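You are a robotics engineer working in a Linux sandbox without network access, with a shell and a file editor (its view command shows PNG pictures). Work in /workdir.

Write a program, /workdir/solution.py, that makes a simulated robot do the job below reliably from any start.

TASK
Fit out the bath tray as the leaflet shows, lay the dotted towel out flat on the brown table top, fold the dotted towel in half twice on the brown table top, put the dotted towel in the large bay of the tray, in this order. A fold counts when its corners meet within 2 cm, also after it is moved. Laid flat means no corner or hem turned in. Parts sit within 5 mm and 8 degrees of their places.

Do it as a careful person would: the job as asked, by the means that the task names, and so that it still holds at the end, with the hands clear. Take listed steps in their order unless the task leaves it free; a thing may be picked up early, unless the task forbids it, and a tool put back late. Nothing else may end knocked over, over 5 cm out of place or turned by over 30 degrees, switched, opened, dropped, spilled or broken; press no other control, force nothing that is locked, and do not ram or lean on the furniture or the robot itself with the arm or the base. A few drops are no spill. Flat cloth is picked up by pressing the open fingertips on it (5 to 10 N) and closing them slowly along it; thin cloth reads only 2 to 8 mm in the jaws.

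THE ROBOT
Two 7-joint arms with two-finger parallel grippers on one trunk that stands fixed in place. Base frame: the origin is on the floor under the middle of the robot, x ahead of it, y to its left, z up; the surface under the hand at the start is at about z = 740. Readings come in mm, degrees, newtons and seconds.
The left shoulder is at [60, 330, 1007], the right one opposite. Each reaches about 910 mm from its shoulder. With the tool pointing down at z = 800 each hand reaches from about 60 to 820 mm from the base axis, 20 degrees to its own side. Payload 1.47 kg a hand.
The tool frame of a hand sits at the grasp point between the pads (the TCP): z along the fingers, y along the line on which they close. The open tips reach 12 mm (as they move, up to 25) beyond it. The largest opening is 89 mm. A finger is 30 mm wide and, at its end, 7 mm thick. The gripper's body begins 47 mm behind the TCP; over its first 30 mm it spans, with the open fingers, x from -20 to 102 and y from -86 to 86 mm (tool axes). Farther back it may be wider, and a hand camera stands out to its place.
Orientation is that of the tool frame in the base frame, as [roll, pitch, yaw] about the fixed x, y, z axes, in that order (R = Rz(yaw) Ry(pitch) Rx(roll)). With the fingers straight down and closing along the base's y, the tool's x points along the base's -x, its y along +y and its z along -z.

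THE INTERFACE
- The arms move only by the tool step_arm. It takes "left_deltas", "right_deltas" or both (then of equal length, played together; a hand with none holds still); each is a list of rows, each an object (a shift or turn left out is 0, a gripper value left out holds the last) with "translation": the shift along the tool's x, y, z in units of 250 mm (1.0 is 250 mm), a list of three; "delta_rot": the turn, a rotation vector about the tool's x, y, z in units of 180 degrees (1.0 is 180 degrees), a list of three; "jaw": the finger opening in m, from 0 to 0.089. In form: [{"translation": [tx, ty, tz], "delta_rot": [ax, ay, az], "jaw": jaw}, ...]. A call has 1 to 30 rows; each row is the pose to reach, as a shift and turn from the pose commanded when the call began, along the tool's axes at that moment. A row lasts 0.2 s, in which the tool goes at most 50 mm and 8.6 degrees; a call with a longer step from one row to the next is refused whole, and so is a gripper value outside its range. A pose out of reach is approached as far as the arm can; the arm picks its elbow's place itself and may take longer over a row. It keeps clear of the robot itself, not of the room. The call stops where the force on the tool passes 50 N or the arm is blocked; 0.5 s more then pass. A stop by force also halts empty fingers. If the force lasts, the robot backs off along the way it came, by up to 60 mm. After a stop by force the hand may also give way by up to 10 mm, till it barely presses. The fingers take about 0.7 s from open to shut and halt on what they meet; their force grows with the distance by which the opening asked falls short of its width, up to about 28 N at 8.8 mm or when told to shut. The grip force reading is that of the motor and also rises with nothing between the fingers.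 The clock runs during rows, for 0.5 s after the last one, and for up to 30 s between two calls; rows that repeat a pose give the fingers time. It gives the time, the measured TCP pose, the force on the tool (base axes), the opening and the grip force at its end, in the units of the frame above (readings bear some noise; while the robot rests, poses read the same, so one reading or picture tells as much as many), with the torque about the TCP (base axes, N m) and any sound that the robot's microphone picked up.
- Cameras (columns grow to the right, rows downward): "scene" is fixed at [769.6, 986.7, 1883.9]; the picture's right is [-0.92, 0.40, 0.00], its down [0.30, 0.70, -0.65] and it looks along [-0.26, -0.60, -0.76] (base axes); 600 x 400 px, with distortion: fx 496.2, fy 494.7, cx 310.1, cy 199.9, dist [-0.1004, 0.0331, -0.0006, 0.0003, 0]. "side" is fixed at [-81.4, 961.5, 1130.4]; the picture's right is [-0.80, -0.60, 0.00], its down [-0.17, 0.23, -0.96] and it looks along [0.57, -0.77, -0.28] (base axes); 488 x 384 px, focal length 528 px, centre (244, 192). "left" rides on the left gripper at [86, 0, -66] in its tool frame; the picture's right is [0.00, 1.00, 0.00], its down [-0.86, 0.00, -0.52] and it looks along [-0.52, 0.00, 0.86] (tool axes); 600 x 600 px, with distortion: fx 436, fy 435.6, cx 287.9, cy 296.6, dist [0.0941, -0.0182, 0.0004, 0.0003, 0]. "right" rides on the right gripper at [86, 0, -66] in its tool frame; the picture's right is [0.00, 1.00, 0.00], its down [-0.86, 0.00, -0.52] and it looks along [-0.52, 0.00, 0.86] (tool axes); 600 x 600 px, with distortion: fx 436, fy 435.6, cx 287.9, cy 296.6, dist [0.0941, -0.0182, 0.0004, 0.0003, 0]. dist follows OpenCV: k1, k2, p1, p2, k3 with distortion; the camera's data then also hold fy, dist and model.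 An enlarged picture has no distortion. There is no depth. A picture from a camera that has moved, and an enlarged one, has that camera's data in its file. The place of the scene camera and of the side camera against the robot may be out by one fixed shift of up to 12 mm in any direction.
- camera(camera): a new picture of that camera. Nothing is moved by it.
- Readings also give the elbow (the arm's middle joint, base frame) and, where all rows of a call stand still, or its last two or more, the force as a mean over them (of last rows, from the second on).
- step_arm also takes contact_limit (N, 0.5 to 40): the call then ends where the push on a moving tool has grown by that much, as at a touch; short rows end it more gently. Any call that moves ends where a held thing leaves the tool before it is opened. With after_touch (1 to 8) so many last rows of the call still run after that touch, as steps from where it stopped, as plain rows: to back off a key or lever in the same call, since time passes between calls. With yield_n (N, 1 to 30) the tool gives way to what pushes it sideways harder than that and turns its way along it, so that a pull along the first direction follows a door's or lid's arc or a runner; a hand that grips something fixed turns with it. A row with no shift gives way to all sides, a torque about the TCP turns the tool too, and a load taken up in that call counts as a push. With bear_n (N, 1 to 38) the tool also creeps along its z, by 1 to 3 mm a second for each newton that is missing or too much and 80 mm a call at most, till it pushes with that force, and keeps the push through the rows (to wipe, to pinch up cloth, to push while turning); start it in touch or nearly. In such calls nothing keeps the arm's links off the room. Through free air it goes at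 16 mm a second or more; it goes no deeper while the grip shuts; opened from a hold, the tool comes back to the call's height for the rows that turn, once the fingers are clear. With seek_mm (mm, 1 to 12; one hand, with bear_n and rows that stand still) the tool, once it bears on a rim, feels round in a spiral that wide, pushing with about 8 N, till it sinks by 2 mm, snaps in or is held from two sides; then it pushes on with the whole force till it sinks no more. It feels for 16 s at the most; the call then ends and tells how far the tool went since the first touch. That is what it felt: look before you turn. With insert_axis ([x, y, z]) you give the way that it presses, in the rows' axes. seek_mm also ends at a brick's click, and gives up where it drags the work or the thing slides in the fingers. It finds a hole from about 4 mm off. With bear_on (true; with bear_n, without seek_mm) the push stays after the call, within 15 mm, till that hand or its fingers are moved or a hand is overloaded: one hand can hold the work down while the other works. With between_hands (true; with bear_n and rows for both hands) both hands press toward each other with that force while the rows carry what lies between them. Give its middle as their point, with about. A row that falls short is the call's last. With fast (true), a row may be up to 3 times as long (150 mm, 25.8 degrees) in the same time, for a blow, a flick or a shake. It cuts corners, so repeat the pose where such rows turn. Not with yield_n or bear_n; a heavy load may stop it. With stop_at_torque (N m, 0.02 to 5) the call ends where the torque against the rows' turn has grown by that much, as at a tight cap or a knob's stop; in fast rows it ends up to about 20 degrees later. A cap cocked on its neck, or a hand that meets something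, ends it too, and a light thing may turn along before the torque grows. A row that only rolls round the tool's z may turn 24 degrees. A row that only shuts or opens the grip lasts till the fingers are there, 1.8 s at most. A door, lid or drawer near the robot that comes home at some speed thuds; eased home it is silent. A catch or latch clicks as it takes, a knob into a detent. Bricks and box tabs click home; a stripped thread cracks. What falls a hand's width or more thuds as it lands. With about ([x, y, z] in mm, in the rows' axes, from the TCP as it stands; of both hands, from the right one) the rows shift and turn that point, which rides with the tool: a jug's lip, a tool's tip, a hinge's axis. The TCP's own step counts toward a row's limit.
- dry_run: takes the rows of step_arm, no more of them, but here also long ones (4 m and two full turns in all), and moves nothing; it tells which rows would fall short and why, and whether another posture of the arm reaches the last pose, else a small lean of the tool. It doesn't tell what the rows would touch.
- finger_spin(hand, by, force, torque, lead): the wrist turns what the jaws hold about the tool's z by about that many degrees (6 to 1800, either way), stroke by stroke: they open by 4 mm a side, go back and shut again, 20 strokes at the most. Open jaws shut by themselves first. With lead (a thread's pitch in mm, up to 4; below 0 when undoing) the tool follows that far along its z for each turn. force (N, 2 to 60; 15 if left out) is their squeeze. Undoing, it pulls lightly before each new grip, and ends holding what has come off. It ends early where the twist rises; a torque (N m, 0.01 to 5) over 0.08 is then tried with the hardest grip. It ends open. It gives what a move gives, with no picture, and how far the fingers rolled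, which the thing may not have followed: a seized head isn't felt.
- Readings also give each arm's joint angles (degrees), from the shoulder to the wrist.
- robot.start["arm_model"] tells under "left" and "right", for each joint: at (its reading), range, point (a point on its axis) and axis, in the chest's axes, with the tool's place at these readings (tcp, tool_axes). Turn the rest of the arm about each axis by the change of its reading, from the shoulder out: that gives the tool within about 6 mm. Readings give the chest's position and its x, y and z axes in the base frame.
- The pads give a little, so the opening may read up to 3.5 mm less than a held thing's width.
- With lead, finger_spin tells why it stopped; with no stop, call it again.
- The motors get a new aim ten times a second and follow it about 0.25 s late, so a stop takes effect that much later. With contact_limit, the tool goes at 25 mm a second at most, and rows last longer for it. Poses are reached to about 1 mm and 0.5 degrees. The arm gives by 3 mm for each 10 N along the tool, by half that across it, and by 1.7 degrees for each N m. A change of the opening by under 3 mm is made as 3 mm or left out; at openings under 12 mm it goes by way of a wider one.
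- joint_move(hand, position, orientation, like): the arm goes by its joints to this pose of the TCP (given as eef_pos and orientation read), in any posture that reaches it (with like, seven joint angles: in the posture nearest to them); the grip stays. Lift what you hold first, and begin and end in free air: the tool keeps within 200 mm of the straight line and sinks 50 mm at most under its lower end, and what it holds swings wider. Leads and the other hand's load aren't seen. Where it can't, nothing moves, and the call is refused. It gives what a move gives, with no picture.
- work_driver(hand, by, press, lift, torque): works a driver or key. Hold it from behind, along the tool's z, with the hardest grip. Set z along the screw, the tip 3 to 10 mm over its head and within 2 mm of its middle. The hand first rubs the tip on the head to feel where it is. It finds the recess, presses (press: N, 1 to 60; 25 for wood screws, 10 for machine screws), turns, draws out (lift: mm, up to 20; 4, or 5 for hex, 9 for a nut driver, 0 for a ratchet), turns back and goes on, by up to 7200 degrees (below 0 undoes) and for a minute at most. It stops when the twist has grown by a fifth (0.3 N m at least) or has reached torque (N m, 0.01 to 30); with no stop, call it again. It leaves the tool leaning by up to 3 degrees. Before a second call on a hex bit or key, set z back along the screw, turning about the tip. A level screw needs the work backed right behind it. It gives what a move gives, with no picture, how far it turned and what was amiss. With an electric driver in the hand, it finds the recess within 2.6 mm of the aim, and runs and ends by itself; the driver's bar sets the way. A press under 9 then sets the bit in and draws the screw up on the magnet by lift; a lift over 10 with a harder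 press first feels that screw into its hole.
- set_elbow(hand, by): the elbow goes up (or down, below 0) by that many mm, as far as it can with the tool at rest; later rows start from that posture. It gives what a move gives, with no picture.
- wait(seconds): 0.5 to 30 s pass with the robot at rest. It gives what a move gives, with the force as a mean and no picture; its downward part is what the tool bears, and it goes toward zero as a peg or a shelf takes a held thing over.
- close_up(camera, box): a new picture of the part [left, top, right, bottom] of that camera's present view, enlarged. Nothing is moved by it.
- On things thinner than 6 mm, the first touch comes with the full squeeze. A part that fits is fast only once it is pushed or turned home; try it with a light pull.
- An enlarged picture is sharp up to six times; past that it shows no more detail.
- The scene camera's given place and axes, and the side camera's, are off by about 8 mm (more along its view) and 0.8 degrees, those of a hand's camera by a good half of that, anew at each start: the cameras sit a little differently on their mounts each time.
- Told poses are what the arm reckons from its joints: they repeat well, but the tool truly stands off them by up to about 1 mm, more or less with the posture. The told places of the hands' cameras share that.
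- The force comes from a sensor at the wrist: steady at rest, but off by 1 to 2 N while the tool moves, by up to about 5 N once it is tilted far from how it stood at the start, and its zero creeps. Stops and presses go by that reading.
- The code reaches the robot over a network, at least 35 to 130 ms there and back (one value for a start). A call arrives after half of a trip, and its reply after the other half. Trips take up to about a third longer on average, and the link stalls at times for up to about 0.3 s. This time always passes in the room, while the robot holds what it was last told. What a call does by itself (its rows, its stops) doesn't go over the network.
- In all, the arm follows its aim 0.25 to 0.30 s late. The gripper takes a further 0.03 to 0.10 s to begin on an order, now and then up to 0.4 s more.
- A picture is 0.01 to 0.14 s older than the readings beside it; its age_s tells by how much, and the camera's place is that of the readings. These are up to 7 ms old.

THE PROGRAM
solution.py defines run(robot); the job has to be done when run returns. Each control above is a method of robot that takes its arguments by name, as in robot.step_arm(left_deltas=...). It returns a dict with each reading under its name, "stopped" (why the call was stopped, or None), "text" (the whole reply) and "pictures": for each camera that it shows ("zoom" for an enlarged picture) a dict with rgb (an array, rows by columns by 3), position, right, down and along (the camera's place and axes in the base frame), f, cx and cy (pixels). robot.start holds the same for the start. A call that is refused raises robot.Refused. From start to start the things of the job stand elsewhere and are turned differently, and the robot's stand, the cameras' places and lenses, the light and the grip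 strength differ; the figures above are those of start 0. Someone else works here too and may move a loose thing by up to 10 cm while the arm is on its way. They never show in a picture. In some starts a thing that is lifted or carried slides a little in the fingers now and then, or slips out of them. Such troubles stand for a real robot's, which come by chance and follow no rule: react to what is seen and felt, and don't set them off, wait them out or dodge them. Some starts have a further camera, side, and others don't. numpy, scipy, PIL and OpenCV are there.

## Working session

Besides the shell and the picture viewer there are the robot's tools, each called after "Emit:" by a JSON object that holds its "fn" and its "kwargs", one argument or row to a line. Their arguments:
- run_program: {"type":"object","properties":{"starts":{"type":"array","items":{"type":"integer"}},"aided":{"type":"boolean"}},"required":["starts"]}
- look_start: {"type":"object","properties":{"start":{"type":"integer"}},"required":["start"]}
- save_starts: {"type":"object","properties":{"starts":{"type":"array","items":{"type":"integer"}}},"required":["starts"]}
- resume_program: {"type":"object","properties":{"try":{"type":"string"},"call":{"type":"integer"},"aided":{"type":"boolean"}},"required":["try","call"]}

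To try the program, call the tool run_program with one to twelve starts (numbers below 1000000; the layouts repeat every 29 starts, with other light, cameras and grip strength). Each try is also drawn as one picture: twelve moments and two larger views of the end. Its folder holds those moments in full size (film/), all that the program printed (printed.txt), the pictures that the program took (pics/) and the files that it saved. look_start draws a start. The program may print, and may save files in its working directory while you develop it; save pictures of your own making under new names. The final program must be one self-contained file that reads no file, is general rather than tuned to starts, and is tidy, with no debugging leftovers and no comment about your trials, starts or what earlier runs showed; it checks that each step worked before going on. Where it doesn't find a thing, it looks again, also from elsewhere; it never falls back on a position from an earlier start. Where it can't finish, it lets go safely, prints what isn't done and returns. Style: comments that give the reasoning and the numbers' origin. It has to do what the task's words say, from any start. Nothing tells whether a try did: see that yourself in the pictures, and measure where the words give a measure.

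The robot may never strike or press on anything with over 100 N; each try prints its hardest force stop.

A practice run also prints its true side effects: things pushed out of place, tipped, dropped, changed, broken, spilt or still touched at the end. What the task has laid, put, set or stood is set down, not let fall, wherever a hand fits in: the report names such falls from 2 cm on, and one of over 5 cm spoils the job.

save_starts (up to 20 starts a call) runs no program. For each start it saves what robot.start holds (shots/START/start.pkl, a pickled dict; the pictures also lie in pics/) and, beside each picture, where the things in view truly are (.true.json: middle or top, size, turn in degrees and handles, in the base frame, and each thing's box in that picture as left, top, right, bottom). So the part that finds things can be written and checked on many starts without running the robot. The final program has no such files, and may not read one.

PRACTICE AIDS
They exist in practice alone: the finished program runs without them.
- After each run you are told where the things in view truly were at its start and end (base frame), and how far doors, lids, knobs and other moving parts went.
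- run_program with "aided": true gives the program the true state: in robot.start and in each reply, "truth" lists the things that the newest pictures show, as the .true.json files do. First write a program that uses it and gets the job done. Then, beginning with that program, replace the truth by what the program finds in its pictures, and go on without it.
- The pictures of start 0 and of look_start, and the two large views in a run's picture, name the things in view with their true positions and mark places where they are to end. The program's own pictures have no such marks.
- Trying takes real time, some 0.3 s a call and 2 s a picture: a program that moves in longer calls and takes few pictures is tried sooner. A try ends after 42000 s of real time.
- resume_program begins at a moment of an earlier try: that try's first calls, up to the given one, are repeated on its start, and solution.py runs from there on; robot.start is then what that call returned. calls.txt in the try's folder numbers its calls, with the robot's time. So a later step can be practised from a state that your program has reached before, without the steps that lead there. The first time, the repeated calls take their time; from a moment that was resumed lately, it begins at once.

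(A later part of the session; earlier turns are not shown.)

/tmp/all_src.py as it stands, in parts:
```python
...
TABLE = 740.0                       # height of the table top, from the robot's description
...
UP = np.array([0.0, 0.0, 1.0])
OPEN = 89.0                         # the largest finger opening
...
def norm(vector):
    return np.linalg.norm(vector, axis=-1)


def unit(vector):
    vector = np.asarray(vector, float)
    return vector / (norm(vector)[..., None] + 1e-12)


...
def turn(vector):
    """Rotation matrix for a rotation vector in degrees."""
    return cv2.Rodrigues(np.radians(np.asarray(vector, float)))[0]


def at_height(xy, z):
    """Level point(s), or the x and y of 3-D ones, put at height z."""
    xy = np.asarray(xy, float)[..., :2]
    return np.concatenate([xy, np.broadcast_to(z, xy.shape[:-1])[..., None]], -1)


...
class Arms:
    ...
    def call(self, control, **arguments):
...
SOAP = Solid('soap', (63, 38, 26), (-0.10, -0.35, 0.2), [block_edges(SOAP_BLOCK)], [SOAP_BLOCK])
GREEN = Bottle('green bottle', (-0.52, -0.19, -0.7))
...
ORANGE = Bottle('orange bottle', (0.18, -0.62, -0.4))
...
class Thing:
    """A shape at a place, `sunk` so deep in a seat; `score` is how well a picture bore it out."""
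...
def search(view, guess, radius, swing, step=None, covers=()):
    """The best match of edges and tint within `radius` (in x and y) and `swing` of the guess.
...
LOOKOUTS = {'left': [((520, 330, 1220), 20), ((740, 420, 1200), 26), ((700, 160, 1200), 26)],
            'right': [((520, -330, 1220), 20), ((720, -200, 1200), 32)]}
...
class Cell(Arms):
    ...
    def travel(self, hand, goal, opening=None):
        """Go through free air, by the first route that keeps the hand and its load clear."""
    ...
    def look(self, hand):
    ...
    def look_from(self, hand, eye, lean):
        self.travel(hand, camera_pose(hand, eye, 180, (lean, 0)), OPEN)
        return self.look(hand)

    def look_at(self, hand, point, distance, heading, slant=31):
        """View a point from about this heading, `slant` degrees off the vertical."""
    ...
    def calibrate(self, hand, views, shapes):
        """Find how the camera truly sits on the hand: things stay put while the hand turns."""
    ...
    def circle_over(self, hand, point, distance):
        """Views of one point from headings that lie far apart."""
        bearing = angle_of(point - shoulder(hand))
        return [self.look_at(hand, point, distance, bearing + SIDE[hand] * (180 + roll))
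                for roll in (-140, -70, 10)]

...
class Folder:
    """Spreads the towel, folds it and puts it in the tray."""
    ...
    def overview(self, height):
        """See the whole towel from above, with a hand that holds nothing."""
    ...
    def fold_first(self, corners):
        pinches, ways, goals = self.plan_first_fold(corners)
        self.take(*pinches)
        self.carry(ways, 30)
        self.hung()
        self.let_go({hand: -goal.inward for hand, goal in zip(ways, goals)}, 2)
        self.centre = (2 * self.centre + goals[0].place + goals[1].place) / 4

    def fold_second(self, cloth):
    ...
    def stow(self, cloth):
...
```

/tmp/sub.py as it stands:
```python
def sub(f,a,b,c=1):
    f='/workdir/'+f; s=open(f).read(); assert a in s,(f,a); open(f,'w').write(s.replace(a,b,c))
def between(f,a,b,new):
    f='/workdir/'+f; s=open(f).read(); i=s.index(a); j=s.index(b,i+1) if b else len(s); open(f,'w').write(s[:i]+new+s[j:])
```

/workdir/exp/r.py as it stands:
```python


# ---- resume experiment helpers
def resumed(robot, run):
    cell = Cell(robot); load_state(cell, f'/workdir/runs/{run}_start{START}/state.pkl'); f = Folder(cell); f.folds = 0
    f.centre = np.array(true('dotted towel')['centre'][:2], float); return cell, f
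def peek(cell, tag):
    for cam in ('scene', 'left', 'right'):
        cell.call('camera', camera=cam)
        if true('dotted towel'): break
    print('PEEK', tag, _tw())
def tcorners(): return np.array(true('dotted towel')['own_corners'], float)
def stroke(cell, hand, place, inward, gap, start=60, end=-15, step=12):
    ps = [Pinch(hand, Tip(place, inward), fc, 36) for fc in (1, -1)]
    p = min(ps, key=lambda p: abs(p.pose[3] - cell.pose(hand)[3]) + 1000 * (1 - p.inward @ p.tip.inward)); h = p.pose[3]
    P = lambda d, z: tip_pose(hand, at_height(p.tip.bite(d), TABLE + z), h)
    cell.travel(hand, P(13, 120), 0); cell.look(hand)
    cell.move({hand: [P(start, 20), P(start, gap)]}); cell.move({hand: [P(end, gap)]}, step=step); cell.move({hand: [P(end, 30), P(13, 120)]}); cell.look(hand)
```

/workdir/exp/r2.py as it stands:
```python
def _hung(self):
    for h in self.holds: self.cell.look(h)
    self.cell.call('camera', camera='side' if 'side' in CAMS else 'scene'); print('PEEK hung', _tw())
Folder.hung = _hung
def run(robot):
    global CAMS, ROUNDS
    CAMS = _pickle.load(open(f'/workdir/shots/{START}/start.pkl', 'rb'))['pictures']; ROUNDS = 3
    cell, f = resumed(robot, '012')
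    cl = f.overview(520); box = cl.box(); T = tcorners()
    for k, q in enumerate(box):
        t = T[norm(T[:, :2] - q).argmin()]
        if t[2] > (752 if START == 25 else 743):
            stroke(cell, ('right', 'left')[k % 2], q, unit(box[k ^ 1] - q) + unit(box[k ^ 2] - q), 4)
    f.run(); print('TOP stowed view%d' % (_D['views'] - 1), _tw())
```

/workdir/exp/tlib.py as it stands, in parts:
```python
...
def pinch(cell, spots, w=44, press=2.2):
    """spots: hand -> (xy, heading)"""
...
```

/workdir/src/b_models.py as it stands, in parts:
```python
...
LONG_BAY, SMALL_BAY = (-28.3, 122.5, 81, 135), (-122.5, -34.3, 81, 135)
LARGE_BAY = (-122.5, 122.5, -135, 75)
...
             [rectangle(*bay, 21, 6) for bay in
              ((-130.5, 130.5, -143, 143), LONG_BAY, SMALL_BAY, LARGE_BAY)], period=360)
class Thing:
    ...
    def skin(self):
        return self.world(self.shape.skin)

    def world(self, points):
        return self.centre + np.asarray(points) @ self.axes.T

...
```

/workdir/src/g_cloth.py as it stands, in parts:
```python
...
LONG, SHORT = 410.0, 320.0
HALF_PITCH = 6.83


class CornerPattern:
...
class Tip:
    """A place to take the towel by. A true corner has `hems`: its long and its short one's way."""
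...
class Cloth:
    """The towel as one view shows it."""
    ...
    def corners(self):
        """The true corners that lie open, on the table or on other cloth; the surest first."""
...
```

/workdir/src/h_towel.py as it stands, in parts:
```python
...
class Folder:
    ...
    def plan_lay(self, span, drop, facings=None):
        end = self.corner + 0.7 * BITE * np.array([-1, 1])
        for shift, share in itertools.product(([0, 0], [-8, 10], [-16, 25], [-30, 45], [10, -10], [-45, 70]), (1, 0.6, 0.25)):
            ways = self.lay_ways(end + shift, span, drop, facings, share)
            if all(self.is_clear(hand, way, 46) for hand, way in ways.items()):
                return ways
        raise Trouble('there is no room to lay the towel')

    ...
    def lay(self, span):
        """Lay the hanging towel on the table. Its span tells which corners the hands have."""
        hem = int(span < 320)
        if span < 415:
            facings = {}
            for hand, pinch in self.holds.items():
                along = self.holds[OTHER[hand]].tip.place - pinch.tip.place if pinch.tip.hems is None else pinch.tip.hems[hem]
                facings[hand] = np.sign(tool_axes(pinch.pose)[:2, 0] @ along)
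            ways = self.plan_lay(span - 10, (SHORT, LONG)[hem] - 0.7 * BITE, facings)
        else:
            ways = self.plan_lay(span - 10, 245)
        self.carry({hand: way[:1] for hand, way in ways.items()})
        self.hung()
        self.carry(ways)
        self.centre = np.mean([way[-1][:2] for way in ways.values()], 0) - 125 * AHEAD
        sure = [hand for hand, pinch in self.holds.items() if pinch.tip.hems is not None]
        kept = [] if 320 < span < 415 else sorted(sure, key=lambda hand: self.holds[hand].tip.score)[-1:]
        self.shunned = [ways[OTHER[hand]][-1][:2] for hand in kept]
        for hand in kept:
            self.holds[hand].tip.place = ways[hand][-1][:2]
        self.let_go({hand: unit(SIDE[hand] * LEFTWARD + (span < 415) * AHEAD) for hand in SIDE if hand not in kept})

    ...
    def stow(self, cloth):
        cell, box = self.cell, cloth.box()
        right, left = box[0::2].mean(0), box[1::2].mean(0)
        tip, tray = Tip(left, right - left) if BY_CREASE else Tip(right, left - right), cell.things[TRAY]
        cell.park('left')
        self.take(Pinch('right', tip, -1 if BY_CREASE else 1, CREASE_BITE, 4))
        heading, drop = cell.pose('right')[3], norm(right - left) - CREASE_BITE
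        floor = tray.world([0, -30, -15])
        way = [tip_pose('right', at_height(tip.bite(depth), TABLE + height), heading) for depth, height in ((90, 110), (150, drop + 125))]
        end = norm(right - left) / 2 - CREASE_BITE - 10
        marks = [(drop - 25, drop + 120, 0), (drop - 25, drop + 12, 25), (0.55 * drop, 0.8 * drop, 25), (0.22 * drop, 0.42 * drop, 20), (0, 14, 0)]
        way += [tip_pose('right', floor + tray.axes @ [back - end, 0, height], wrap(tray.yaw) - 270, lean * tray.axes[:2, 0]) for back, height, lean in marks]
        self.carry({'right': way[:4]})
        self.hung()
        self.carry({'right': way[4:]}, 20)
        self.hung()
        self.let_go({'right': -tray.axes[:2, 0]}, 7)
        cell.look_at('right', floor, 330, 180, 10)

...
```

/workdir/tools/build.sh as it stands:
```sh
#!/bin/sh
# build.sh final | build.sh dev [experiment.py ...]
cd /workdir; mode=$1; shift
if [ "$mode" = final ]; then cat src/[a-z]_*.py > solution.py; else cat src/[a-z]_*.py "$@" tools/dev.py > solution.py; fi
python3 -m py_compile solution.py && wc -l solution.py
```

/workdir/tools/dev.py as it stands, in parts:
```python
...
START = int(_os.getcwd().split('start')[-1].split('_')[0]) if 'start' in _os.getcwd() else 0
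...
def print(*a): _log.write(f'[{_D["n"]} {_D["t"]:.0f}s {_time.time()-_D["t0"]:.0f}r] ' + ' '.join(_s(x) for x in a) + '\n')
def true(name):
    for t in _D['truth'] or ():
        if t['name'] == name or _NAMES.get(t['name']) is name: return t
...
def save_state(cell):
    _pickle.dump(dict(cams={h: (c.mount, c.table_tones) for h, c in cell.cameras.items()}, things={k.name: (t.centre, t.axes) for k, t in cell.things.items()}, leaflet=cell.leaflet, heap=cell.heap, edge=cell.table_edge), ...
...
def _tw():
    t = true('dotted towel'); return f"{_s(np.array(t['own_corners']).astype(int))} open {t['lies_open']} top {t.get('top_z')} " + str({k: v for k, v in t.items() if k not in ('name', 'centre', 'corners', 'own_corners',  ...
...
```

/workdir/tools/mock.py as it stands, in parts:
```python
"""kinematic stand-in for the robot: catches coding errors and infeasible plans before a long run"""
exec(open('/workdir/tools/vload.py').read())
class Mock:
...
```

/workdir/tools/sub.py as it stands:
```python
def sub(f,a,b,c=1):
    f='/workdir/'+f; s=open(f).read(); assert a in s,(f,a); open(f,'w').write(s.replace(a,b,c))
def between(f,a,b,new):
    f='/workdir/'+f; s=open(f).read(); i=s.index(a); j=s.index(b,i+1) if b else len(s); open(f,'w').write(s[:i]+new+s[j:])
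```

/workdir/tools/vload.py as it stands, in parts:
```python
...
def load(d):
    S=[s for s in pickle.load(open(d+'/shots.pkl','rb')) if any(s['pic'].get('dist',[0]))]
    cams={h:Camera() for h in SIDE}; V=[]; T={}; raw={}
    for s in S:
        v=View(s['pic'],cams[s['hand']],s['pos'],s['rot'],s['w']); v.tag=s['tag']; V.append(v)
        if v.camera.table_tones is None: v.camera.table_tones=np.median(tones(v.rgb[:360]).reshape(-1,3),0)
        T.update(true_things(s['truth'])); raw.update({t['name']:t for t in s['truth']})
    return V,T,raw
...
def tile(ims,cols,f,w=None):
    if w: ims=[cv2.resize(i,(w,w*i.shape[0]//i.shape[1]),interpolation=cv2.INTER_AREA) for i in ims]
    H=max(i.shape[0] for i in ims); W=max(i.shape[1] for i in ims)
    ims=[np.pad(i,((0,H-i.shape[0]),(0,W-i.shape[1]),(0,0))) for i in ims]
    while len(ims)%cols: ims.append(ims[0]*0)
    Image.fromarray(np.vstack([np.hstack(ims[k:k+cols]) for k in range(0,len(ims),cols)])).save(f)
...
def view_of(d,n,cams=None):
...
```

```bash
cd /workdir; cat src/b_models.py
```

```text
# ---------------------------------------------------------------------------------------------
# The rigid things
#
# Each shape has its origin at its middle, x along its length and z up. Sizes were measured in
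# pictures. A tint is log(red / green), log(blue / green) and the least log(green), all taken
# against the table's, which cancels a camera's colour cast.
# ---------------------------------------------------------------------------------------------

WHITE = (-0.20, 0.12, 0.25)


def line(start, end, spacing=4.0):
    """Edge samples [x, y, z, direction] along a straight edge, clear of its ends."""
    start, end = np.array(start, float), np.array(end, float)
    count = max(int(norm(end - start) / spacing), 1)
    share = (np.arange(count)[:, None] + 1) / (count + 1)
    return np.hstack([start + share * (end - start), np.tile(unit(end - start), (count, 1))])


def rectangle(x0, x1, y0, y1, z, spacing=4.0):
    ring = [(x0, y0, z), (x1, y0, z), (x1, y1, z), (x0, y1, z)]
    return np.vstack([line(ring[k - 1], ring[k], spacing) for k in range(4)])


def circle(x, z, radius):
    angles = np.arange(0, 360, 15)
    return np.hstack([at_height(radius * toward(angles) + [x, 0], z),
                      at_height(toward(angles + 90), 0)])


def block_edges(block):
    (x0, y0, z0), (x1, y1, z1) = block
    posts = [line((x, y, z0), (x, y, z1)) for x in (x0, x1) for y in (y0, y1)]
    return np.vstack([rectangle(x0, x1, y0, y1, z0), rectangle(x0, x1, y0, y1, z1), *posts])


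class Solid:
    """A shape made of square blocks, each given by its lowest and highest corner."""

    def __init__(self, name, size, tint, edges, blocks=(), period=180):
        self.name, self.size, self.tint = name, np.array(size, float), tint
        self.edges, self.blocks, self.period = np.vstack(edges), np.array(blocks, float), period
        self.skin = grid(*[np.linspace(-s / 2, s / 2, int(s / 10) + 2) for s in size])
        self.skin = self.skin[(abs(self.skin) > self.size / 2 - 0.1).any(1)]

    def edges_from(self, eye):
        """The edge samples that no block hides from this eye point."""
        points = self.edges[:, :3]
        free = np.ones(len(points), bool)
        for low, high in self.blocks:
            walls = (np.array([low + 0.2, high - 0.2])[:, None] - points) / (eye - points + 1e-9)
            free &= walls.max(0).min(1) < np.maximum(walls.min(0).max(1), 0)
        return self.edges[free]


def bridge(name, length, plate, leg, rounding, tint, marks):
    """A plate 52 wide on two end legs, 50 high in all; a rounded edge shows farther in."""
    end, side, under = length / 2 - rounding, 26 - rounding / 2, 25 - plate
    blocks = [((-end, -side, under), (end, side, 25)),
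              ((-end, -side, -25), (leg - end, side, under)),
              ((end - leg, -side, -25), (end, side, under))]
    return Solid(name, (length, 52, 50), tint, [*map(block_edges, blocks), *marks], blocks)


class Bottle:
    """A round body with a sloping shoulder and a narrower cap."""
    size = np.array([32.0, 32.0, 90.0])
    period = 0
    profile = ((-45, 16), (21, 16), (31, 10.5), (45, 10.5))     # height and radius

    def __init__(self, name, tint):
        self.name, self.tint = name, tint
        heights = np.linspace(-45, 45, 12)
        radii = np.interp(heights, *zip(*self.profile))
        self.skin = np.vstack([circle(0, z, radius)[::2, :3] for z, radius in zip(heights, radii)])

    def edges_from(self, eye):
        """The outline as seen from this eye point, and the rim of the end that faces it."""
        foot, shoulder_top, neck, top = self.profile
        edges = []
        for (z0, radius), (z1, _) in ((foot, shoulder_top), (neck, top)):
            graze = np.degrees(np.arccos(min(radius / (norm(eye[:2]) + 1e-9), 1)))
            if graze > 40:
                for side in radius * toward(angle_of(eye) + np.array([-graze, graze])):
                    edges.append(line((*side, z0), (*side, z1)))
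        for z, radius in (foot, top):
            rim = circle(0, z, radius)
            edges.append(rim if eye[2] / z > 1 else rim[rim[:, :2] @ eye[:2] > radius ** 2])
        return np.vstack(edges)


HOLE_PITCH = 48.4
STAND = bridge('bottle stand', 149, 12, 8, 0, None,
               [circle(k * HOLE_PITCH, 25, 16.8) for k in (-1, 0, 1)])
DISH = bridge('soap dish', 87, 14, 7, 1.2, (-0.40, 0.42, -1.5),
              [rectangle(-33.1, 33.1, -20.6, 20.6, 25)])
SOAP_BLOCK = ((-31.2, -18.7, -12), (31.2, 18.7, 12))    # a little small, for its rounded edges
SOAP = Solid('soap', (63, 38, 26), (-0.10, -0.35, 0.2), [block_edges(SOAP_BLOCK)], [SOAP_BLOCK])
GREEN = Bottle('green bottle', (-0.52, -0.19, -0.7))
PLAIN = Bottle('white bottle', WHITE)
ORANGE = Bottle('orange bottle', (0.18, -0.62, -0.4))

# The bays as x0, x1, y0, y1 in the tray's axes.
LONG_BAY, SMALL_BAY = (-28.3, 122.5, 81, 135), (-122.5, -34.3, 81, 135)
LARGE_BAY = (-122.5, 122.5, -135, 75)
TRAY = Solid('tray', (261, 286, 42), (-0.05, -0.08, -0.1),
             [rectangle(*bay, 21, 6) for bay in
              ((-130.5, 130.5, -143, 143), LONG_BAY, SMALL_BAY, LARGE_BAY)], period=360)


class Thing:
    """A shape at a place, `sunk` so deep in a seat; `score` is how well a picture bore it out."""

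    def __init__(self, shape, centre, axes, sunk=0.0):
        self.shape, self.centre, self.axes = shape, np.array(centre, float), axes
        self.sunk, self.score = sunk, -1.0

    @classmethod
    def on_table(cls, shape, xy, axes):
        return cls(shape, at_height(xy, TABLE + abs(axes[2]) @ shape.size / 2), axes)

    @property
    def yaw(self):
        return angle_of(self.axes[:, 0])

    @property
    def skin(self):
        return self.world(self.shape.skin)

    def world(self, points):
        return self.centre + np.asarray(points) @ self.axes.T

    def local(self, points):
        return (points - self.centre) @ self.axes

    def moved(self, shift, spin=(0, 0, 0)):
        return Thing(self.shape, self.centre + shift, turn(spin) @ self.axes, self.sunk)

    def riding(self, before, after):
        """Where this is once what it sits in has gone from one place to another."""
        return Thing(self.shape, after.world(before.local(self.centre)),
                     after.axes @ before.axes.T @ self.axes, self.sunk)
```

```bash
cd /workdir; cat > /tmp/e.py <<'E'
exec(open('/workdir/tools/sub.py').read())
sub('src/b_models.py',"LONG_BAY, SMALL_BAY, LARGE_BAY)], period=360)\n","LONG_BAY, SMALL_BAY, LARGE_BAY)], period=360)\nBAY_FLOOR, BAY_SIZE = np.array([0, -30, -15.0]), np.array([245, 210])   # of the large bay\nTRAY.skin = TRAY.skin[(abs(TRAY.skin - BAY_FLOOR)[:, :2] > BAY_SIZE / 2 - 4).any(1)]\n")
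sub('src/h_towel.py',"tray.world([0, -30, -15])","tray.world(BAY_FLOOR)")
E
python3 /tmp/e.py; tools/build.sh dev exp/r.py exp/r2.py; python3 tools/mocktest.py 1 | cut -c1-300
```

```text
1955 solution.py
## 1 (345.0, -157.0) [683. -32.] [ 18. 125.] cpu 0.7 fold to -80.0  sim 206 cpu 9
```

Emit:
{"fn": "resume_program", "kwargs": {
  "try": "012_start18",
  "call": 109,
  "aided": true
}}

```text
start 18: the program ran to its end; ended at 364 s after 76 calls; force stops 0; side effects: none; picture: runs/015_start18/film.png
truly, at the start (base frame, mm): bottle stand middle [439.0, 316.0, 765.0], turned -89.0 degrees; small shampoo bottle middle [423.0, 465.0, 785.0], turned 150.0 degrees; small conditioner bottle middle [429.0, 242.0, 785.0], turned 57.0 degrees; small body wash bottle middle [496.0, 414.0, 785.0], turned 30.0 degrees; blue soap dish middle [663.0, 318.0, 765.0], turned 67.0 degrees; yuzu soap middle [728.0, 462.0, 753.0], turned -159.0 degrees; dotted towel middle [564.0, 29.0, 760.0], its own corners [[571.0, 30.0, 741.0], [669.0, -25.0, 746.0], [464.0, 15.0, 760.0], [398.0, 48.0, 741.0]], 23% lying open; brown table top top [690.0, 0.0, 740.0], turned -90.0 degrees; large bay of the tray top [525.0, -330.0, 746.0], turned -90.0 degrees; cypress bath tray middle [525.0, -300.0, 761.0], turned -90.0 degrees
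truly, at the end (base frame, mm): bottle stand middle [626.0, 592.0, 765.0], turned -60.0 degrees; small shampoo bottle middle [423.0, 465.0, 785.0], turned 150.0 degrees; small conditioner bottle middle [405.0, 593.0, 785.0], turned 114.0 degrees; small body wash bottle middle [485.0, 593.0, 785.0], turned 51.0 degrees; blue soap dish middle [535.0, 452.0, 765.0], turned 83.0 degrees; yuzu soap middle [725.0, 472.0, 753.0], turned -158.0 degrees; dotted towel middle [555.0, 100.0, 741.0], its own corners [[412.0, -118.0, 741.0], [716.0, -79.0, 743.0], [701.0, 312.0, 746.0], [396.0, 279.0, 763.0]], 98% lying open; brown table top top [690.0, 0.0, 740.0], turned -90.0 degrees; large bay of the tray top [525.0, -330.0, 746.0], turned -90.0 degrees; leaflet middle [882.0, -51.0, 873.0], turned -90.0 degrees; cypress bath tray middle [525.0, -300.0, 761.0], turned -90.0 degrees
  return _methods._mean(a, axis=axis, dtype=dtype,
  ret = um.true_divide(
EXC
```

```bash
cd /workdir; d=$(ls -dt runs/* | head -1); echo $d; grep -E 'TOP|PEEK|END|Error|Trouble|Trying|PINCHED|close_on|look' $d/log.txt | cut -c1-190
```

```text
runs/015_start18
[2 216s 13r]   look left view0
[2 216s 13r] TOP spread view0 area 0.955 [[361,-79,741],[678,-59,741],[682,322,751],[382,309,750]] open 0.94 top 758.0  tips [<C- 356,-75 a47 s1.00 f1.0>,<C- 679,325 a-143 s0.94 f1.0>,<pt 38
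[4 219s 24r]   look left view1
[8 224s 59r]   look left view2
[10 228s 71r]   look left view3
[14 233s 112r]   look left view4
[16 236s 127r]   look left view5
[16 236s 127r] TOP spread view5 area 0.982 [[359,-77,741],[677,-60,741],[680,330,750],[367,318,751]] open 0.97 top 755.0  tips [<C- 354,-73 a46 s1.00 f1.0>,<C- 676,333 a-139 s1.00 f1.0>,<pt 
[18 241s 146r]   look left view6
[20 244s 162r]   look right view7
[20 244s 162r] > close_on [left:[<pt 365,321 a-25 s0.14 f1.0>,-1] 36,right:[<C- 362,-74 a45 s1.00 f1.0>,1] 36]
[26 256s 294r] PINCHED {left:2.8,right:2.5}
[30 265s 459r]   look left view8
[31 265s 463r]   look right view9
[32 265s 467r] PEEK hung [[324,-65,1070],[337,-71,770],[326,320,791],[324,281,1086]] open 0.14 top 1090.0 
[37 282s 604r]   look left view10
[37 282s 605r] TOP spread view10 area 0.999 [[692,-88,751],[381,-71,751],[398,334,741],[712,297,741]] open 0.98 top 757.0  tips [<C+ 686,-89 a131 s1.00 f1.0>,<C+ 391,338 a-49 s1.00 f1.0>,<C-
[39 286s 623r]   look left view11
[41 289s 642r]   look right view12
[41 289s 642r] > close_on [left:[<C+ 391,333 a-48 s1.00 f1.0>,-1] 36,right:[<C- 379,-72 a42 s0.76 f1.0>,1] 36]
[47 301s 758r] PINCHED {left:2.5,right:3.1}
[51 310s 892r]   look left view13
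[52 310s 896r]   look right view14
[53 310s 899r] PEEK hung [[352,-103,780],[323,-73,1078],[325,293,1067],[318,284,764]] open 0.11 top 1095.0 
[58 326s 1009r]   look left view15
[58 326s 1010r] TOP spread view15 area 1.006 [[381,-108,741],[686,-82,759],[686,306,746],[380,286,763]] open 0.99 top 763.0  tips [<C- 682,311 a-142 s0.93 f1.0>,<C- 376,-106 a48 s0.93 f1.0>,
[60 329s 1022r]   look left view16
[62 336s 1040r]   look right view17
[62 336s 1040r] > close_on [left:[<C- 682,311 a-142 s0.93 f1.0>,-1] 36,right:[<pt 664,-97 a115 s0.08 f1.0>,1] 36]
[68 347s 1133r] PINCHED {left:2.0,right:2.8}
[72 356s 1251r]   look left view18
[73 356s 1254r]   look right view19
[74 356s 1258r] PEEK hung [[342,-121,812],[327,-50,1092],[324,286,1087],[313,268,781]] open 0.13 top 1105.0 
    f.run(); print('TOP stowed view%d' % (_D['views'] - 1), _tw())
    raise Trouble('the towel is not done')
<run_path>.Trouble: the towel is not done
[76 364s 1345r] END
```

```bash
cd /workdir; cat > tools/vs.py <<'E'
#!/usr/bin/env python3
"""vs.py cols w run n n n [run n n ...] : raw hand views"""
exec(open('/workdir/tools/vload.py').read())
ims=[]; a,b=(int(k) for k in os.environ.get('CROP','60,500').split(','))
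for t in sys.argv[3:]:
    if 'start' in t: d=t; continue
    v=view_of(d,int(t)); im=v.rgb.astype(np.uint8)[a:b,300-(b-a)//2:300+(b-a)//2].copy(); cv2.putText(im,f'{d[9:]} v{t} {v.s["hand"][0]}',(5,20),0,.6,(0,255,0),2); ims.append(im)
tile(ims,int(sys.argv[1]),'/tmp/v/a.png',int(sys.argv[2]))
E
python3 tools/vs.py 5 380 015_start18 1 2 5 6 10 11 12 15 16 17
```

```text
(no output)
```

View /tmp/v/a.png

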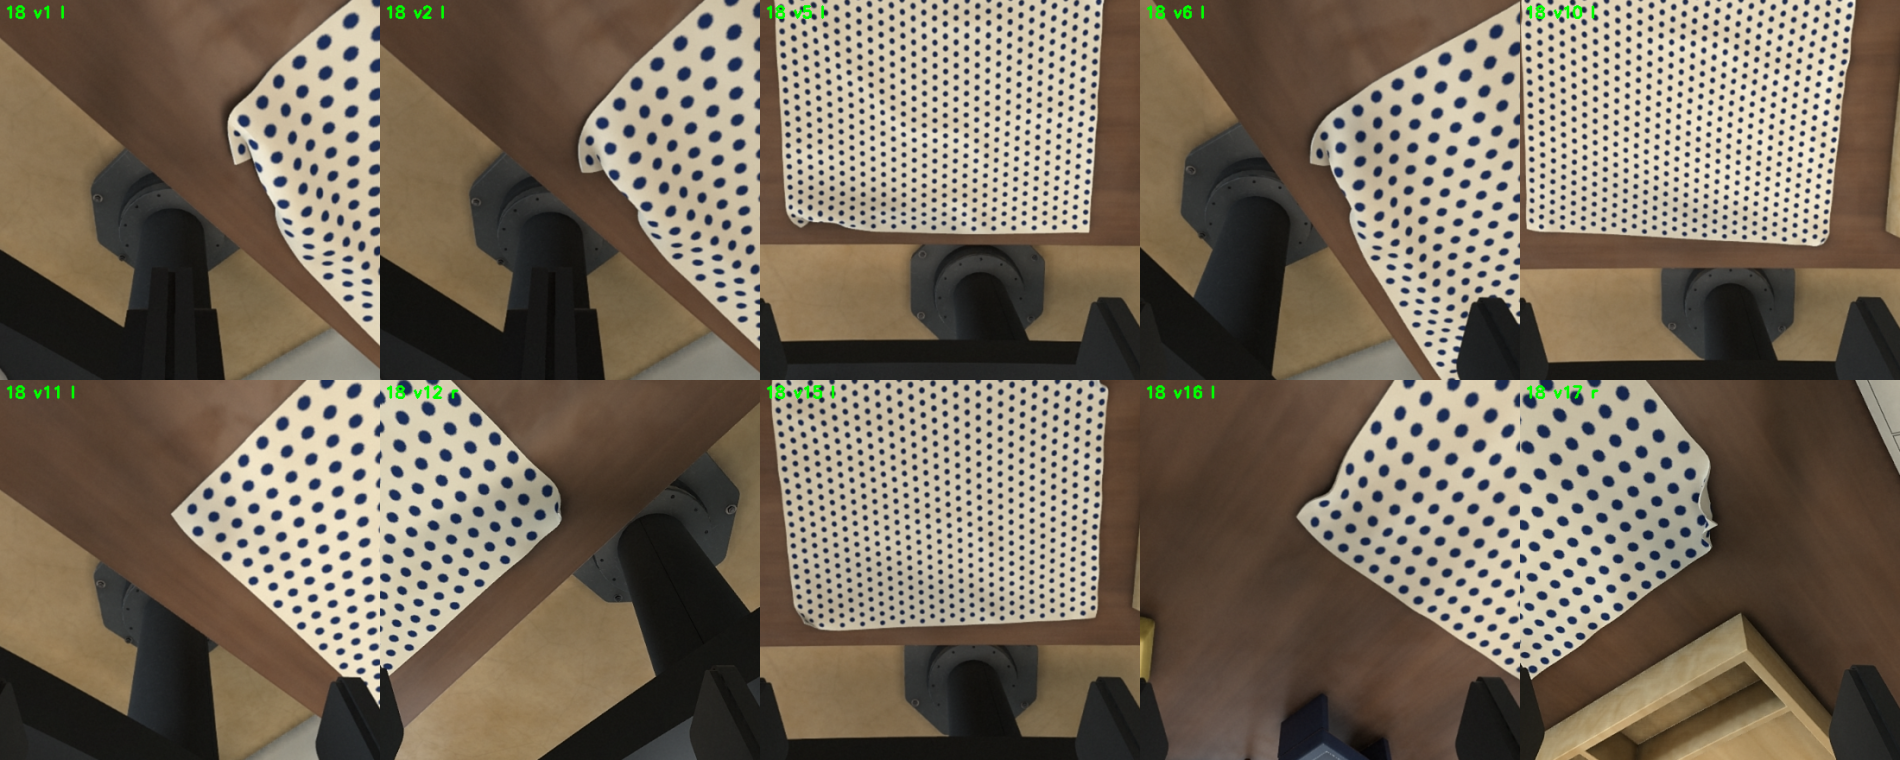

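```bash
cd /workdir; cat > /tmp/a.py <<'E'
import re,glob
for f in sorted(glob.glob('runs/012_start*/log.txt'))+['runs/015_start18/log.txt']:
    L=open(f).read().split('\n'); out=[]
    for i,l in enumerate(L):
        if 'STRETCHED' in l:
            sp=float(l.split()[4]); c=[x for x in L[i-5:i] if ' F[' in x][-2:]
            F=[[eval(m) for m in re.findall(r'F(\[.*?\])',x)] for x in c]
            nxt=[x for x in L[i:] if 'TOP ' in x and 'open' in x]; d=''
            if nxt:
                T=sorted(eval(re.search(r'(\[\[.*?\]\]) open',nxt[0]).group(1)))[2:]; d='d%.0f z%d,%d'%(((T[0][0]-T[1][0])**2+(T[0][1]-T[1][1])**2)**.5,T[0][2]-741,T[1][2]-741)
            if 320<sp<415: out.append('%.0f(%.1f,%.1f)%s'%(sp,F[0][0][1]-F[1][0][1],F[1][1][1]-F[0][1][1],d))
    print(f[14:16],' | '.join(out))
E
python3 /tmp/a.py; grep -h -B3 'stopped: stop' runs/012_start5/log.txt | cut -c1-260 | grep -B3 -v touch | head -0; grep -h -B6 'Trying' runs/012_start5/log.txt runs/012_start8/log.txt | cut -c1-300;  grep -h -B3 'Trying' runs/012_start27/log.txt | cut -c1-300
```

```text
11 366(1.4,1.2)d367 z0,26 | 396(2.5,2.8)d391 z0,29
12 348(1.7,1.9)d373 z22,6 | 370(2.0,2.1)d375 z26,19 | 347(1.5,2.2)d377 z17,7 | 334(2.6,3.1)d358 z0,17 | 371(2.4,2.6)
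13 379(2.2,2.2)d364 z0,16 | 363(1.3,1.4)d376 z16,5
15 
18 342(2.4,2.1)d383 z18,3 | 379(1.8,1.3)d381 z0,10 | 352(2.7,2.6)d375 z0,6 | 365(2.6,2.5)d395 z0,2 | 351(2.2,2.7)d380 z0,7 | 363(0.7,0.6)
19 409(2.2,2.1)d379 z1,2 | 388(1.9,2.0)d250 z0,20 | 340(1.2,1.2)
25 364(2.0,2.0)d382 z13,9 | 384(2.0,2.4)d390 z10,4 | 365(2.0,2.5)d382 z1,12 | 370(2.4,2.3)d388 z10,1
27 326(1.9,2.7)d171 z2,0 | 347(1.6,1.7)d353 z8,10 | 363(1.8,2.0)d367 z1,16 | 351(1.5,2.2)d377 z13,3 | 354(2.2,2.5)d369 z15,21
28 352(2.2,2.2)d110 z0,7 | 347(1.4,1.3)d110 z0,7 | 365(2.0,2.1)d110 z0,7 | 362(2.1,2.2)d110 z0,7 | 348(2.2,2.2)d110 z0,7
5/ 355(1.4,1.4)d373 z6,13 | 342(0.8,1.2)d376 z5,16
6/ 349(1.1,2.0)d374 z18,18 | 334(1.4,1.7)d382 z10,4 | 349(2.0,2.4)d378 z12,1 | 350(1.8,2.4)
8/ 374(2.4,2.1)d362 z19,1 | 365(2.2,1.8)d384 z11,10
18 349(1.8,1.5)d386 z10,0 | 365(2.6,2.2)d388 z18,5 | 365(1.8,2.1)
[59 112s 833r]   . stopped: stopped in row 7 (right hand): the force on the tool changed by as much as was asked; the 
[60 115s 876r]   . step_ r12 [428.9,212.4,766.1,-278.3,-0.4,0.2] F[-1.3,1.0,4.1] w1.6 g4 q[41,53,22,76,-20,56,165]
[61 116s 890r]   . step_ r2 [429.8,210.4,785.2,-278.8,-0.0,-0.2] F[0.0,0.6,0.0] w1.6 g3 q[41,51,22,76,-20,58,165]
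[61 116s 890r] PINCHED {right:1.6}
[62 118s 918r]   . step_ l18 [572.9,352.2,1012.1,180.3,0.2,0.0] F[-0.1,-0.2,0.0] w2.8 g6 q[-16,7,14,101,-2,72,-1] r18 [421.8,123.5,1012.0,-243.1,-0.0,-0.1] F[0.1,0.4,0.2] w0.3 g0 q[26,24,33,82,-13,78,123]
[62 118s 918r]   . stopped: stopped in row 8 (right hand): the held thing left the tool; the commanded pose is now the
[62 118s 918r] Trying again: the move was stopped: stopped in row 8 (right hand): the held thing left the tool; the commanded pose is now the measured one.
--
[132 266s 2228r]   . step_ r4 [704.6,-76.5,890.6,-314.9,0.1,-0.2] F[-0.1,0.0,-0.4] w45.5 g0 q[11,55,24,50,-20,78,164]
[133 271s 2299r]   . step_ r21 [506.8,61.7,1140.7,-180.3,21.1,0.1] F[0.4,-0.2,0.1] w88.8 g0 q[3,19,57,78,-34,80,59]
[134 271s 2302r]   look right view24
[134 271s 2302r] TOP spread view24 area 0.824 [[718,-87,741],[694,196,752],[388,238,685],[371,-70,669]] open 0.77 top 798.0  tips [<C- 726,-89 a133 s0.99 f1.0>,<C+ 389,-89 a43 s1.00 f0.9>,<pt 430,230 a-50 s0.16 f1.0>,<pt 387,143 a-29 s0.10 f1.0>] box [[373,-89],[375,233],[729,-92],[731,230]]
[134 271s 2303r] > take right:[<C+ 389,-89 a43 s1.00 f0.9>,1] 36
[135 272s 2338r]   . step_ r9 [489.1,39.4,1103.2,-187.7,17.8,0.1] F[0.0,0.1,0.2] w88.8 g0 q[-5,12,58,90,-25,73,64]
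[135 272s 2338r] Trying again: the right hand fell short.
[107 199s 1632r]   . step_ l12 [435.8,291.6,789.8,186.9,0.1,-0.1] F[0.3,1.8,4.5] w0.0 g15 q[-83,60,89,142,-71,66,62] r12 [383.2,-46.2,765.8,-227.8,0.1,0.2] F[-2.0,-1.0,7.0] w3.1 g21 q[36,14,5,137,-2,28,91]
[108 201s 1650r]   . step_ l2 [432.3,291.5,810.0,186.4,0.0,-0.1] F[0.2,0.1,-0.3] w0.0 g17 q[-85,59,93,142,-68,68,60] r2 [383.2,-45.7,785.1,-227.8,-0.2,-0.4] F[-0.1,0.0,0.1] w3.1 g21 q[36,12,5,137,-2,32,91]
[108 201s 1650r]   . stopped: stopped in row 2 (left hand): the held thing left the tool; the commanded pose is now the 
[108 201s 1650r] Trying again: the move was stopped: stopped in row 2 (left hand): the held thing left the tool; the commanded pose is now the measured one.
--
[187 355s 3140r]   . step_ l1 [366.9,316.6,904.5,219.1,-0.3,0.3] F[0.2,0.0,-0.3] w45.6 g0 q[34,-32,-31,153,-19,57,58] r1 [350.5,-41.5,906.5,-247.6,0.0,0.4] F[-0.1,0.0,0.0] w46.0 g0 q[129,71,-107,130,65,91,64]
[188 356s 3145r]   . step_ l3 [369.9,311.4,803.5,218.3,0.2,0.3] F[0.5,-0.3,3.8] w61.2 g1 q[38,-14,-38,160,-17,32,54] r3 [358.0,-49.2,792.5,-242.9,-0.7,-0.4] F[-0.2,0.2,-0.1] w46.0 g0 q[126,68,-89,134,74,75,57]
[188 356s 3145r]   . stopped: stopped in row 3 (left hand): the force on the tool passed its limit at 88 N (the readings
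[188 356s 3145r] Trying again: the move was stopped: stopped in row 3 (left hand): the force on the tool passed its limit at 88 N (the readings are from after the stop); the commanded pose is now the measured one.
```

```bash
cd /workdir; cat > /tmp/e.py <<'E'
exec(open('/workdir/tools/sub.py').read())
s=open('src/g_cloth.py').read()
s+='''
    def frame(self):
        """The same four as the hems give them, whatever has become of the corners themselves.

        Each is where the two sides' lines cross, fitted from 30 to 120 off it.
        """
        box, frame = self.box(), []
        for k, corner in enumerate(box):
            axes = unit(box[[k ^ 1, k ^ 2]] - corner)
            local, fits = (self.outline - corner) @ axes.T, []
            for along, across in (local.T, local.T[::-1]):
                side = (along > 30) & (along < 120) & (across < 0.5 * along + 10)
                fits.append(np.polyfit(along[side], across[side], 1) if side.sum() > 30 else (0, 30))
            (slope_a, offset_a), (slope_b, offset_b) = fits
            crossing = np.linalg.solve([[-slope_a, 1], [1, -slope_b]], [offset_a, offset_b])
            frame.append(Tip(corner + (crossing + GLARE) @ axes, axes.sum(0), axes))
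        return frame
'''
s=s.replace("HALF_PITCH = 6.83\n","HALF_PITCH = 6.83\nGLARE = 1.5             # by how much the white cloth's outline seems to lie outside its hem\n")
open('src/g_cloth.py','w').write(s)
sub('src/h_towel.py',"self.plan_lay(span - 10, (SHORT","self.plan_lay(span - 1, (SHORT")
E
python3 /tmp/e.py
cat > /tmp/a.py <<'E'
exec(open('/workdir/tools/cview.py').read())
for d in ['012_start18','012_start11','012_start5','012_start27','015_start18','014_start25']:
  for n in re.findall(r'TOP \S+ view(\d+)',open(f'/workdir/runs/{d}/log.txt').read()):
    v=view_of(d,int(n)); t=v.raw['dotted towel']
    if t['lies_open']<.9: continue
    C=Cloth(v,np.array(t['centre']),330); F=C.frame(); P=np.array([f.place for f in F]); T=np.array(t['own_corners']); T=T[[norm(T[:,:2]-p).argmin() for p in P]]
    cs=[c for c in C.corners() if c.free>.8]
    print(d[2:],n,t['lies_open'],'%.3f'%(C.area/LONG/SHORT),(norm(P[[0,2,0,1]]-P[[1,3,2,3]])-[410,410,320,320]).round().astype(int),' | '.join('m%.0f e%.0f z%.0f s%.0f'%(norm(C.outline-p).min(),norm(q[:2]-p),q[2]-741,100*max([c.score for c in cs if norm(c.place-p)<15]+[0])) for p,q in zip(P,T)))
E
python3 /tmp/a.py
```

```text
2_start18 13 0.93 0.949 [ -2 -12   0 -32] m3 e8 z0 s0 | m1 e33 z0 s0 | m8 e5 z3 s79 | m7 e13 z18 s0
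2_start18 18 0.94 0.957 [  2 -27   1 -31] m2 e8 z0 s0 | m3 e30 z9 s0 | m6 e1 z0 s0 | m0 e4 z10 s93
2_start18 23 0.96 0.976 [  1 -30  -3  -4] m1 e8 z0 s0 | m15 e29 z19 s0 | m13 e5 z0 s0 | m3 e1 z6 s93
2_start18 28 0.98 1.000 [ 2 -8 -4 -1] m1 e8 z0 s100 | m13 e30 z19 s0 | m12 e6 z0 s0 | m3 e14 z2 s100
2_start18 33 0.97 0.987 [  3 -26 -10   3] m5 e7 z0 s0 | m13 e29 z19 s0 | m9 e3 z0 s0 | m4 e1 z7 s98
2_start11 33 0.97 0.996 [-4 -1 -8 -3] m5 e10 z9 s0 | m1 e11 z0 s100 | m6 e9 z0 s77 | m3 e14 z29 s97
2_start5 16 0.91 0.918 [ -3 -35  -9 -55] m1 e2 z5 s100 | m6 e14 z16 s79 | m8 e12 z13 s0 | m8 e30 z6 s0
2_start5 21 0.95 0.954 [  1 -42 -21 -16] m4 e3 z0 s94 | m4 e5 z0 s0 | m0 e22 z5 s0 | m7 e17 z16 s0
2_start27 25 0.95 0.996 [ -2  -9  -4 -18] m3 e4 z0 s100 | m3 e16 z18 s0 | m19 e25 z16 s0 | m10 e19 z1 s96
2_start27 30 0.93 0.984 [-15 -16  -3 -22] m17 e24 z0 s0 | m1 e3 z0 s100 | m4 e8 z3 s99 | m8 e22 z13 s0
2_start27 35 0.94 0.988 [-21  -9 -24 -13] m14 e22 z0 s0 | m0 e1 z0 s100 | m7 e8 z15 s0 | m8 e26 z21 s0
5_start18 0 0.94 0.955 [  1 -27   1 -32] m1 e8 z0 s100 | m4 e30 z9 s0 | m6 e0 z0 s0 | m0 e3 z10 s94
5_start18 5 0.97 0.982 [  1 -17   2 -22] m1 e8 z0 s100 | m0 e25 z10 s0 | m7 e2 z0 s0 | m0 e5 z9 s100
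5_start18 10 0.98 0.999 [  0 -10   0  -5] m5 e13 z10 s81 | m1 e7 z0 s100 | m3 e4 z10 s100 | m11 e16 z0 s0
5_start18 15 0.99 1.006 [ 1 -4 -4 -5] m2 e6 z0 s92 | m13 e29 z22 s0 | m12 e10 z18 s0 | m3 e15 z5 s94
4_start25 0 0.96 1.000 [  3 -16  -1   2] m1 e4 z0 s100 | m0 e3 z0 s100 | m12 e15 z13 s0 | m4 e8 z9 s95
4_start25 5 0.97 1.012 [  3 -11   6   7] m1 e4 z0 s100 | m4 e8 z0 s100 | m2 e4 z7 s0 | m4 e6 z6 s96
```

```bash
cd /workdir; cat >> exp/r.py <<'E'
def _hung(self):
    for h in self.holds: self.cell.look(h)
    self.cell.call('camera', camera='side' if 'side' in _pickle.load(open(f'/workdir/shots/{START}/start.pkl', 'rb'))['pictures'] else 'scene'); print('PEEK hung', _tw())
Folder.hung = _hung
def closeups(f, places, z=5):
    for p in places: f.cell.look_at('left', at_height(p, TABLE + z), 200, 180, 15)
def calibrate_left(cell):
    keep = dict(cell.things); cell.look('left'); cell.look_from('left', *LOOKOUTS['left'][0]); shapes = [k for k in (DISH, SOAP, GREEN, ORANGE) if true(k)]
    for k in shapes: cell.things[k] = Thing(k, true(k)['centre'], turn(UP * (true(k)['yaw'] + 90)))
    cell.calibrate('left', cell.circle_over('left', cell.things[DISH].centre, 290), shapes); cell.things = keep; print('PEEK mount', str(cell.cameras['left'].mount.round(3).tolist())); save_state(cell)
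E
cat > exp/r2.py <<'E'
def run(robot):
    cell, f = resumed(robot, '012'); calibrate_left(cell)
    cl = f.overview(520); T = tcorners()
    for k, q in enumerate(cl.frame()):
        t = T[norm(T[:, :2] - q.place).argmin()]
        if t[2] > (752 if START == 25 else 743): stroke(cell, ('right', 'left')[k % 2], cl.box()[k], q.inward, 3)
    F = f.overview(520).frame(); print('PEEK frame', F)
    f.aim = lambda pinch, leeway: (cell.travel(pinch.hand, pinch.hover, OPEN), pinch)[1]
    f.fold_first(F); f.folds = 1
    cl = f.overview(440); closeups(f, [t.place for t in F[:2]])
    f.fold_second(cl); f.folds = 2
    cl = f.overview(340); closeups(f, [F[0].place])
    f.stow(cl); print('TOP stowed view%d' % (_D['views'] - 1), _tw())
E
tools/build.sh dev exp/r.py exp/r2.py
```

```text
1982 solution.py
```

Emit:
{"fn": "resume_program", "kwargs": {
  "try": "012_start18",
  "call": 109,
  "aided": true
}}

```text
start 18: the program ran to its end; ended at 359 s after 75 calls; force stops 0; side effects: none; picture: runs/016_start18/film.png
truly, at the start (base frame, mm): bottle stand middle [439.0, 316.0, 765.0], turned -89.0 degrees; small shampoo bottle middle [423.0, 465.0, 785.0], turned 150.0 degrees; small conditioner bottle middle [429.0, 242.0, 785.0], turned 57.0 degrees; small body wash bottle middle [496.0, 414.0, 785.0], turned 30.0 degrees; blue soap dish middle [663.0, 318.0, 765.0], turned 67.0 degrees; yuzu soap middle [728.0, 462.0, 753.0], turned -159.0 degrees; dotted towel middle [564.0, 29.0, 760.0], its own corners [[571.0, 30.0, 741.0], [669.0, -25.0, 746.0], [464.0, 15.0, 760.0], [398.0, 48.0, 741.0]], 23% lying open; brown table top top [690.0, 0.0, 740.0], turned -90.0 degrees; large bay of the tray top [525.0, -330.0, 746.0], turned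 -90.0 degrees; cypress bath tray middle [525.0, -300.0, 761.0], turned -90.0 degrees
truly, at the end (base frame, mm): bottle stand middle [626.0, 592.0, 765.0], turned -60.0 degrees; small shampoo bottle middle [423.0, 465.0, 785.0], turned 150.0 degrees; small conditioner bottle middle [405.0, 593.0, 785.0], turned 114.0 degrees; small body wash bottle middle [485.0, 593.0, 785.0], turned 51.0 degrees; blue soap dish middle [535.0, 452.0, 765.0], turned 83.0 degrees; yuzu soap middle [725.0, 472.0, 753.0], turned -158.0 degrees; dotted towel middle [575.0, -267.0, 769.0], its own corners [[525.0, -107.0, 741.0], [483.0, -206.0, 771.0], [473.0, -266.0, 747.0], [607.0, -244.0, 773.0]], 31% lying open; brown table top top [690.0, 0.0, 740.0], turned -90.0 degrees; large bay of the tray top [525.0, -330.0, 746.0], turned -90.0 degrees; cypress bath tray middle [525.0, -300.0, 761.0], turned -90.0 degrees
  return _methods._mean(a, axis=axis, dtype=dtype,
  ret = um.true_divide(
```

```bash
cd /workdir; d=$(ls -dt runs/* | head -1); echo $d; grep -E 'TOP|PEEK|END|Error|Trouble|Trying|PINCHED|close_on|look' $d/log.txt | cut -c1-190 | tail -n +6
```

```text
runs/016_start18
[9 228s 35r] PEEK mount [1.198, -3.79, -0.142, 0.152, 0.368, 0.161]
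[11 234s 47r]   look left view5
[11 234s 48r] TOP spread view5 area 0.955 [[361,-79,741],[678,-59,741],[682,322,751],[382,309,750]] open 0.94 top 758.0  tips [<C- 360,-80 a47 s1.00 f1.0>,<C- 684,319 a-143 s0.93 f1.0>,<pt 3
[13 238s 55r]   look left view6
[17 244s 81r]   look left view7
[19 248s 90r]   look left view8
[23 253s 107r]   look left view9
[25 258s 119r]   look left view10
[25 258s 120r] TOP spread view10 area 0.967 [[322,-31,729],[636,-24,741],[639,376,751],[329,359,755]] open 0.95 top 757.0  tips [<C- 641,375 a-136 s1.00 f1.0>,<C+ 638,-32 a133 s0.72 f1.0>,<p
[25 258s 120r] PEEK frame [<C- 333,-29 a45 s1.00 f1.0>,<C+ 328,381 a-45 s1.00 f1.0>,<C+ 640,-30 a135 s1.00 f1.0>,<C- 641,373 a-135 s1.00 f1.0>]
[27 266s 134r] > close_on [right:[<C+ 640,-30 a135 s1.00 f1.0>,1] 34,left:[<C- 641,373 a-135 s1.00 f1.0>,-1] 34]
[33 278s 205r] PINCHED {right:2.5,left:2.0}
[35 284s 249r]   look right view11
[36 284s 251r]   look left view12
[37 284s 253r] PEEK hung [[327,-29,737],[355,-1,748],[351,356,758],[328,363,754]] open 0.48 top 764.0 
[41 296s 291r]   look left view13
[41 296s 292r] TOP fold1 view13 area 0.491 [[327,-28,738],[342,-11,753],[322,382,739],[312,379,733]] open 0.49 top 761.0  tips [<pt 482,-28 a132 s0.20 f1.0>,<pt 471,393 a-132 s0.20 f1.0>,<pt
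[43 299s 298r]   look left view14
[45 302s 312r]   look left view15
[46 304s 316r] > close_on [left:[<pt 390,393 a-88 s1.00 f1.0>,-1] 34]
[51 313s 367r] PINCHED {left:3.6}
[53 317s 408r]   look left view16
[54 317s 410r] PEEK hung [[326,-23,737],[338,-5,753],[358,-34,781],[358,21,784]] open 0.24 top 784.0 
[57 322s 434r]   look left view17
[57 322s 434r] TOP fold2 view17 area 0.264 [[326,-23,736],[336,-5,752],[342,-59,741],[348,-49,743]] open 0.26 top 768.0  tips [<pt 315,161 a-39 s0.20 f1.0>,<pt 483,171 a-131 s0.17 f1.0>,<pt 
[59 324s 439r]   look left view18
[61 332s 452r] > close_on [right:[<pt 408,-58 a92 s1.00 f1.0>,1] 44]
[66 342s 534r] PINCHED {right:2.0}
[68 348s 599r]   look right view19
[69 348s 603r] PEEK hung [[525,-107,741],[483,-206,772],[619,-265,931],[664,-252,801]] open 0.29 top 953.0 
[71 352s 655r]   look right view20
[72 352s 658r] PEEK hung [[525,-107,741],[483,-206,771],[471,-266,754],[607,-244,772]] open 0.3 top 818.0 
[75 359s 697r]   look right view21
[75 359s 697r] TOP stowed view21 [[525,-107,741],[483,-206,771],[473,-266,747],[607,-244,773]] open 0.31 top 817.0 
[75 359s 697r] END
```

```bash
cd /workdir; CROP=0,520 python3 tools/vs.py 5 380 016_start18 10 11 12 13 14 15 16 17 18 21
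```

```text
(no output)
```

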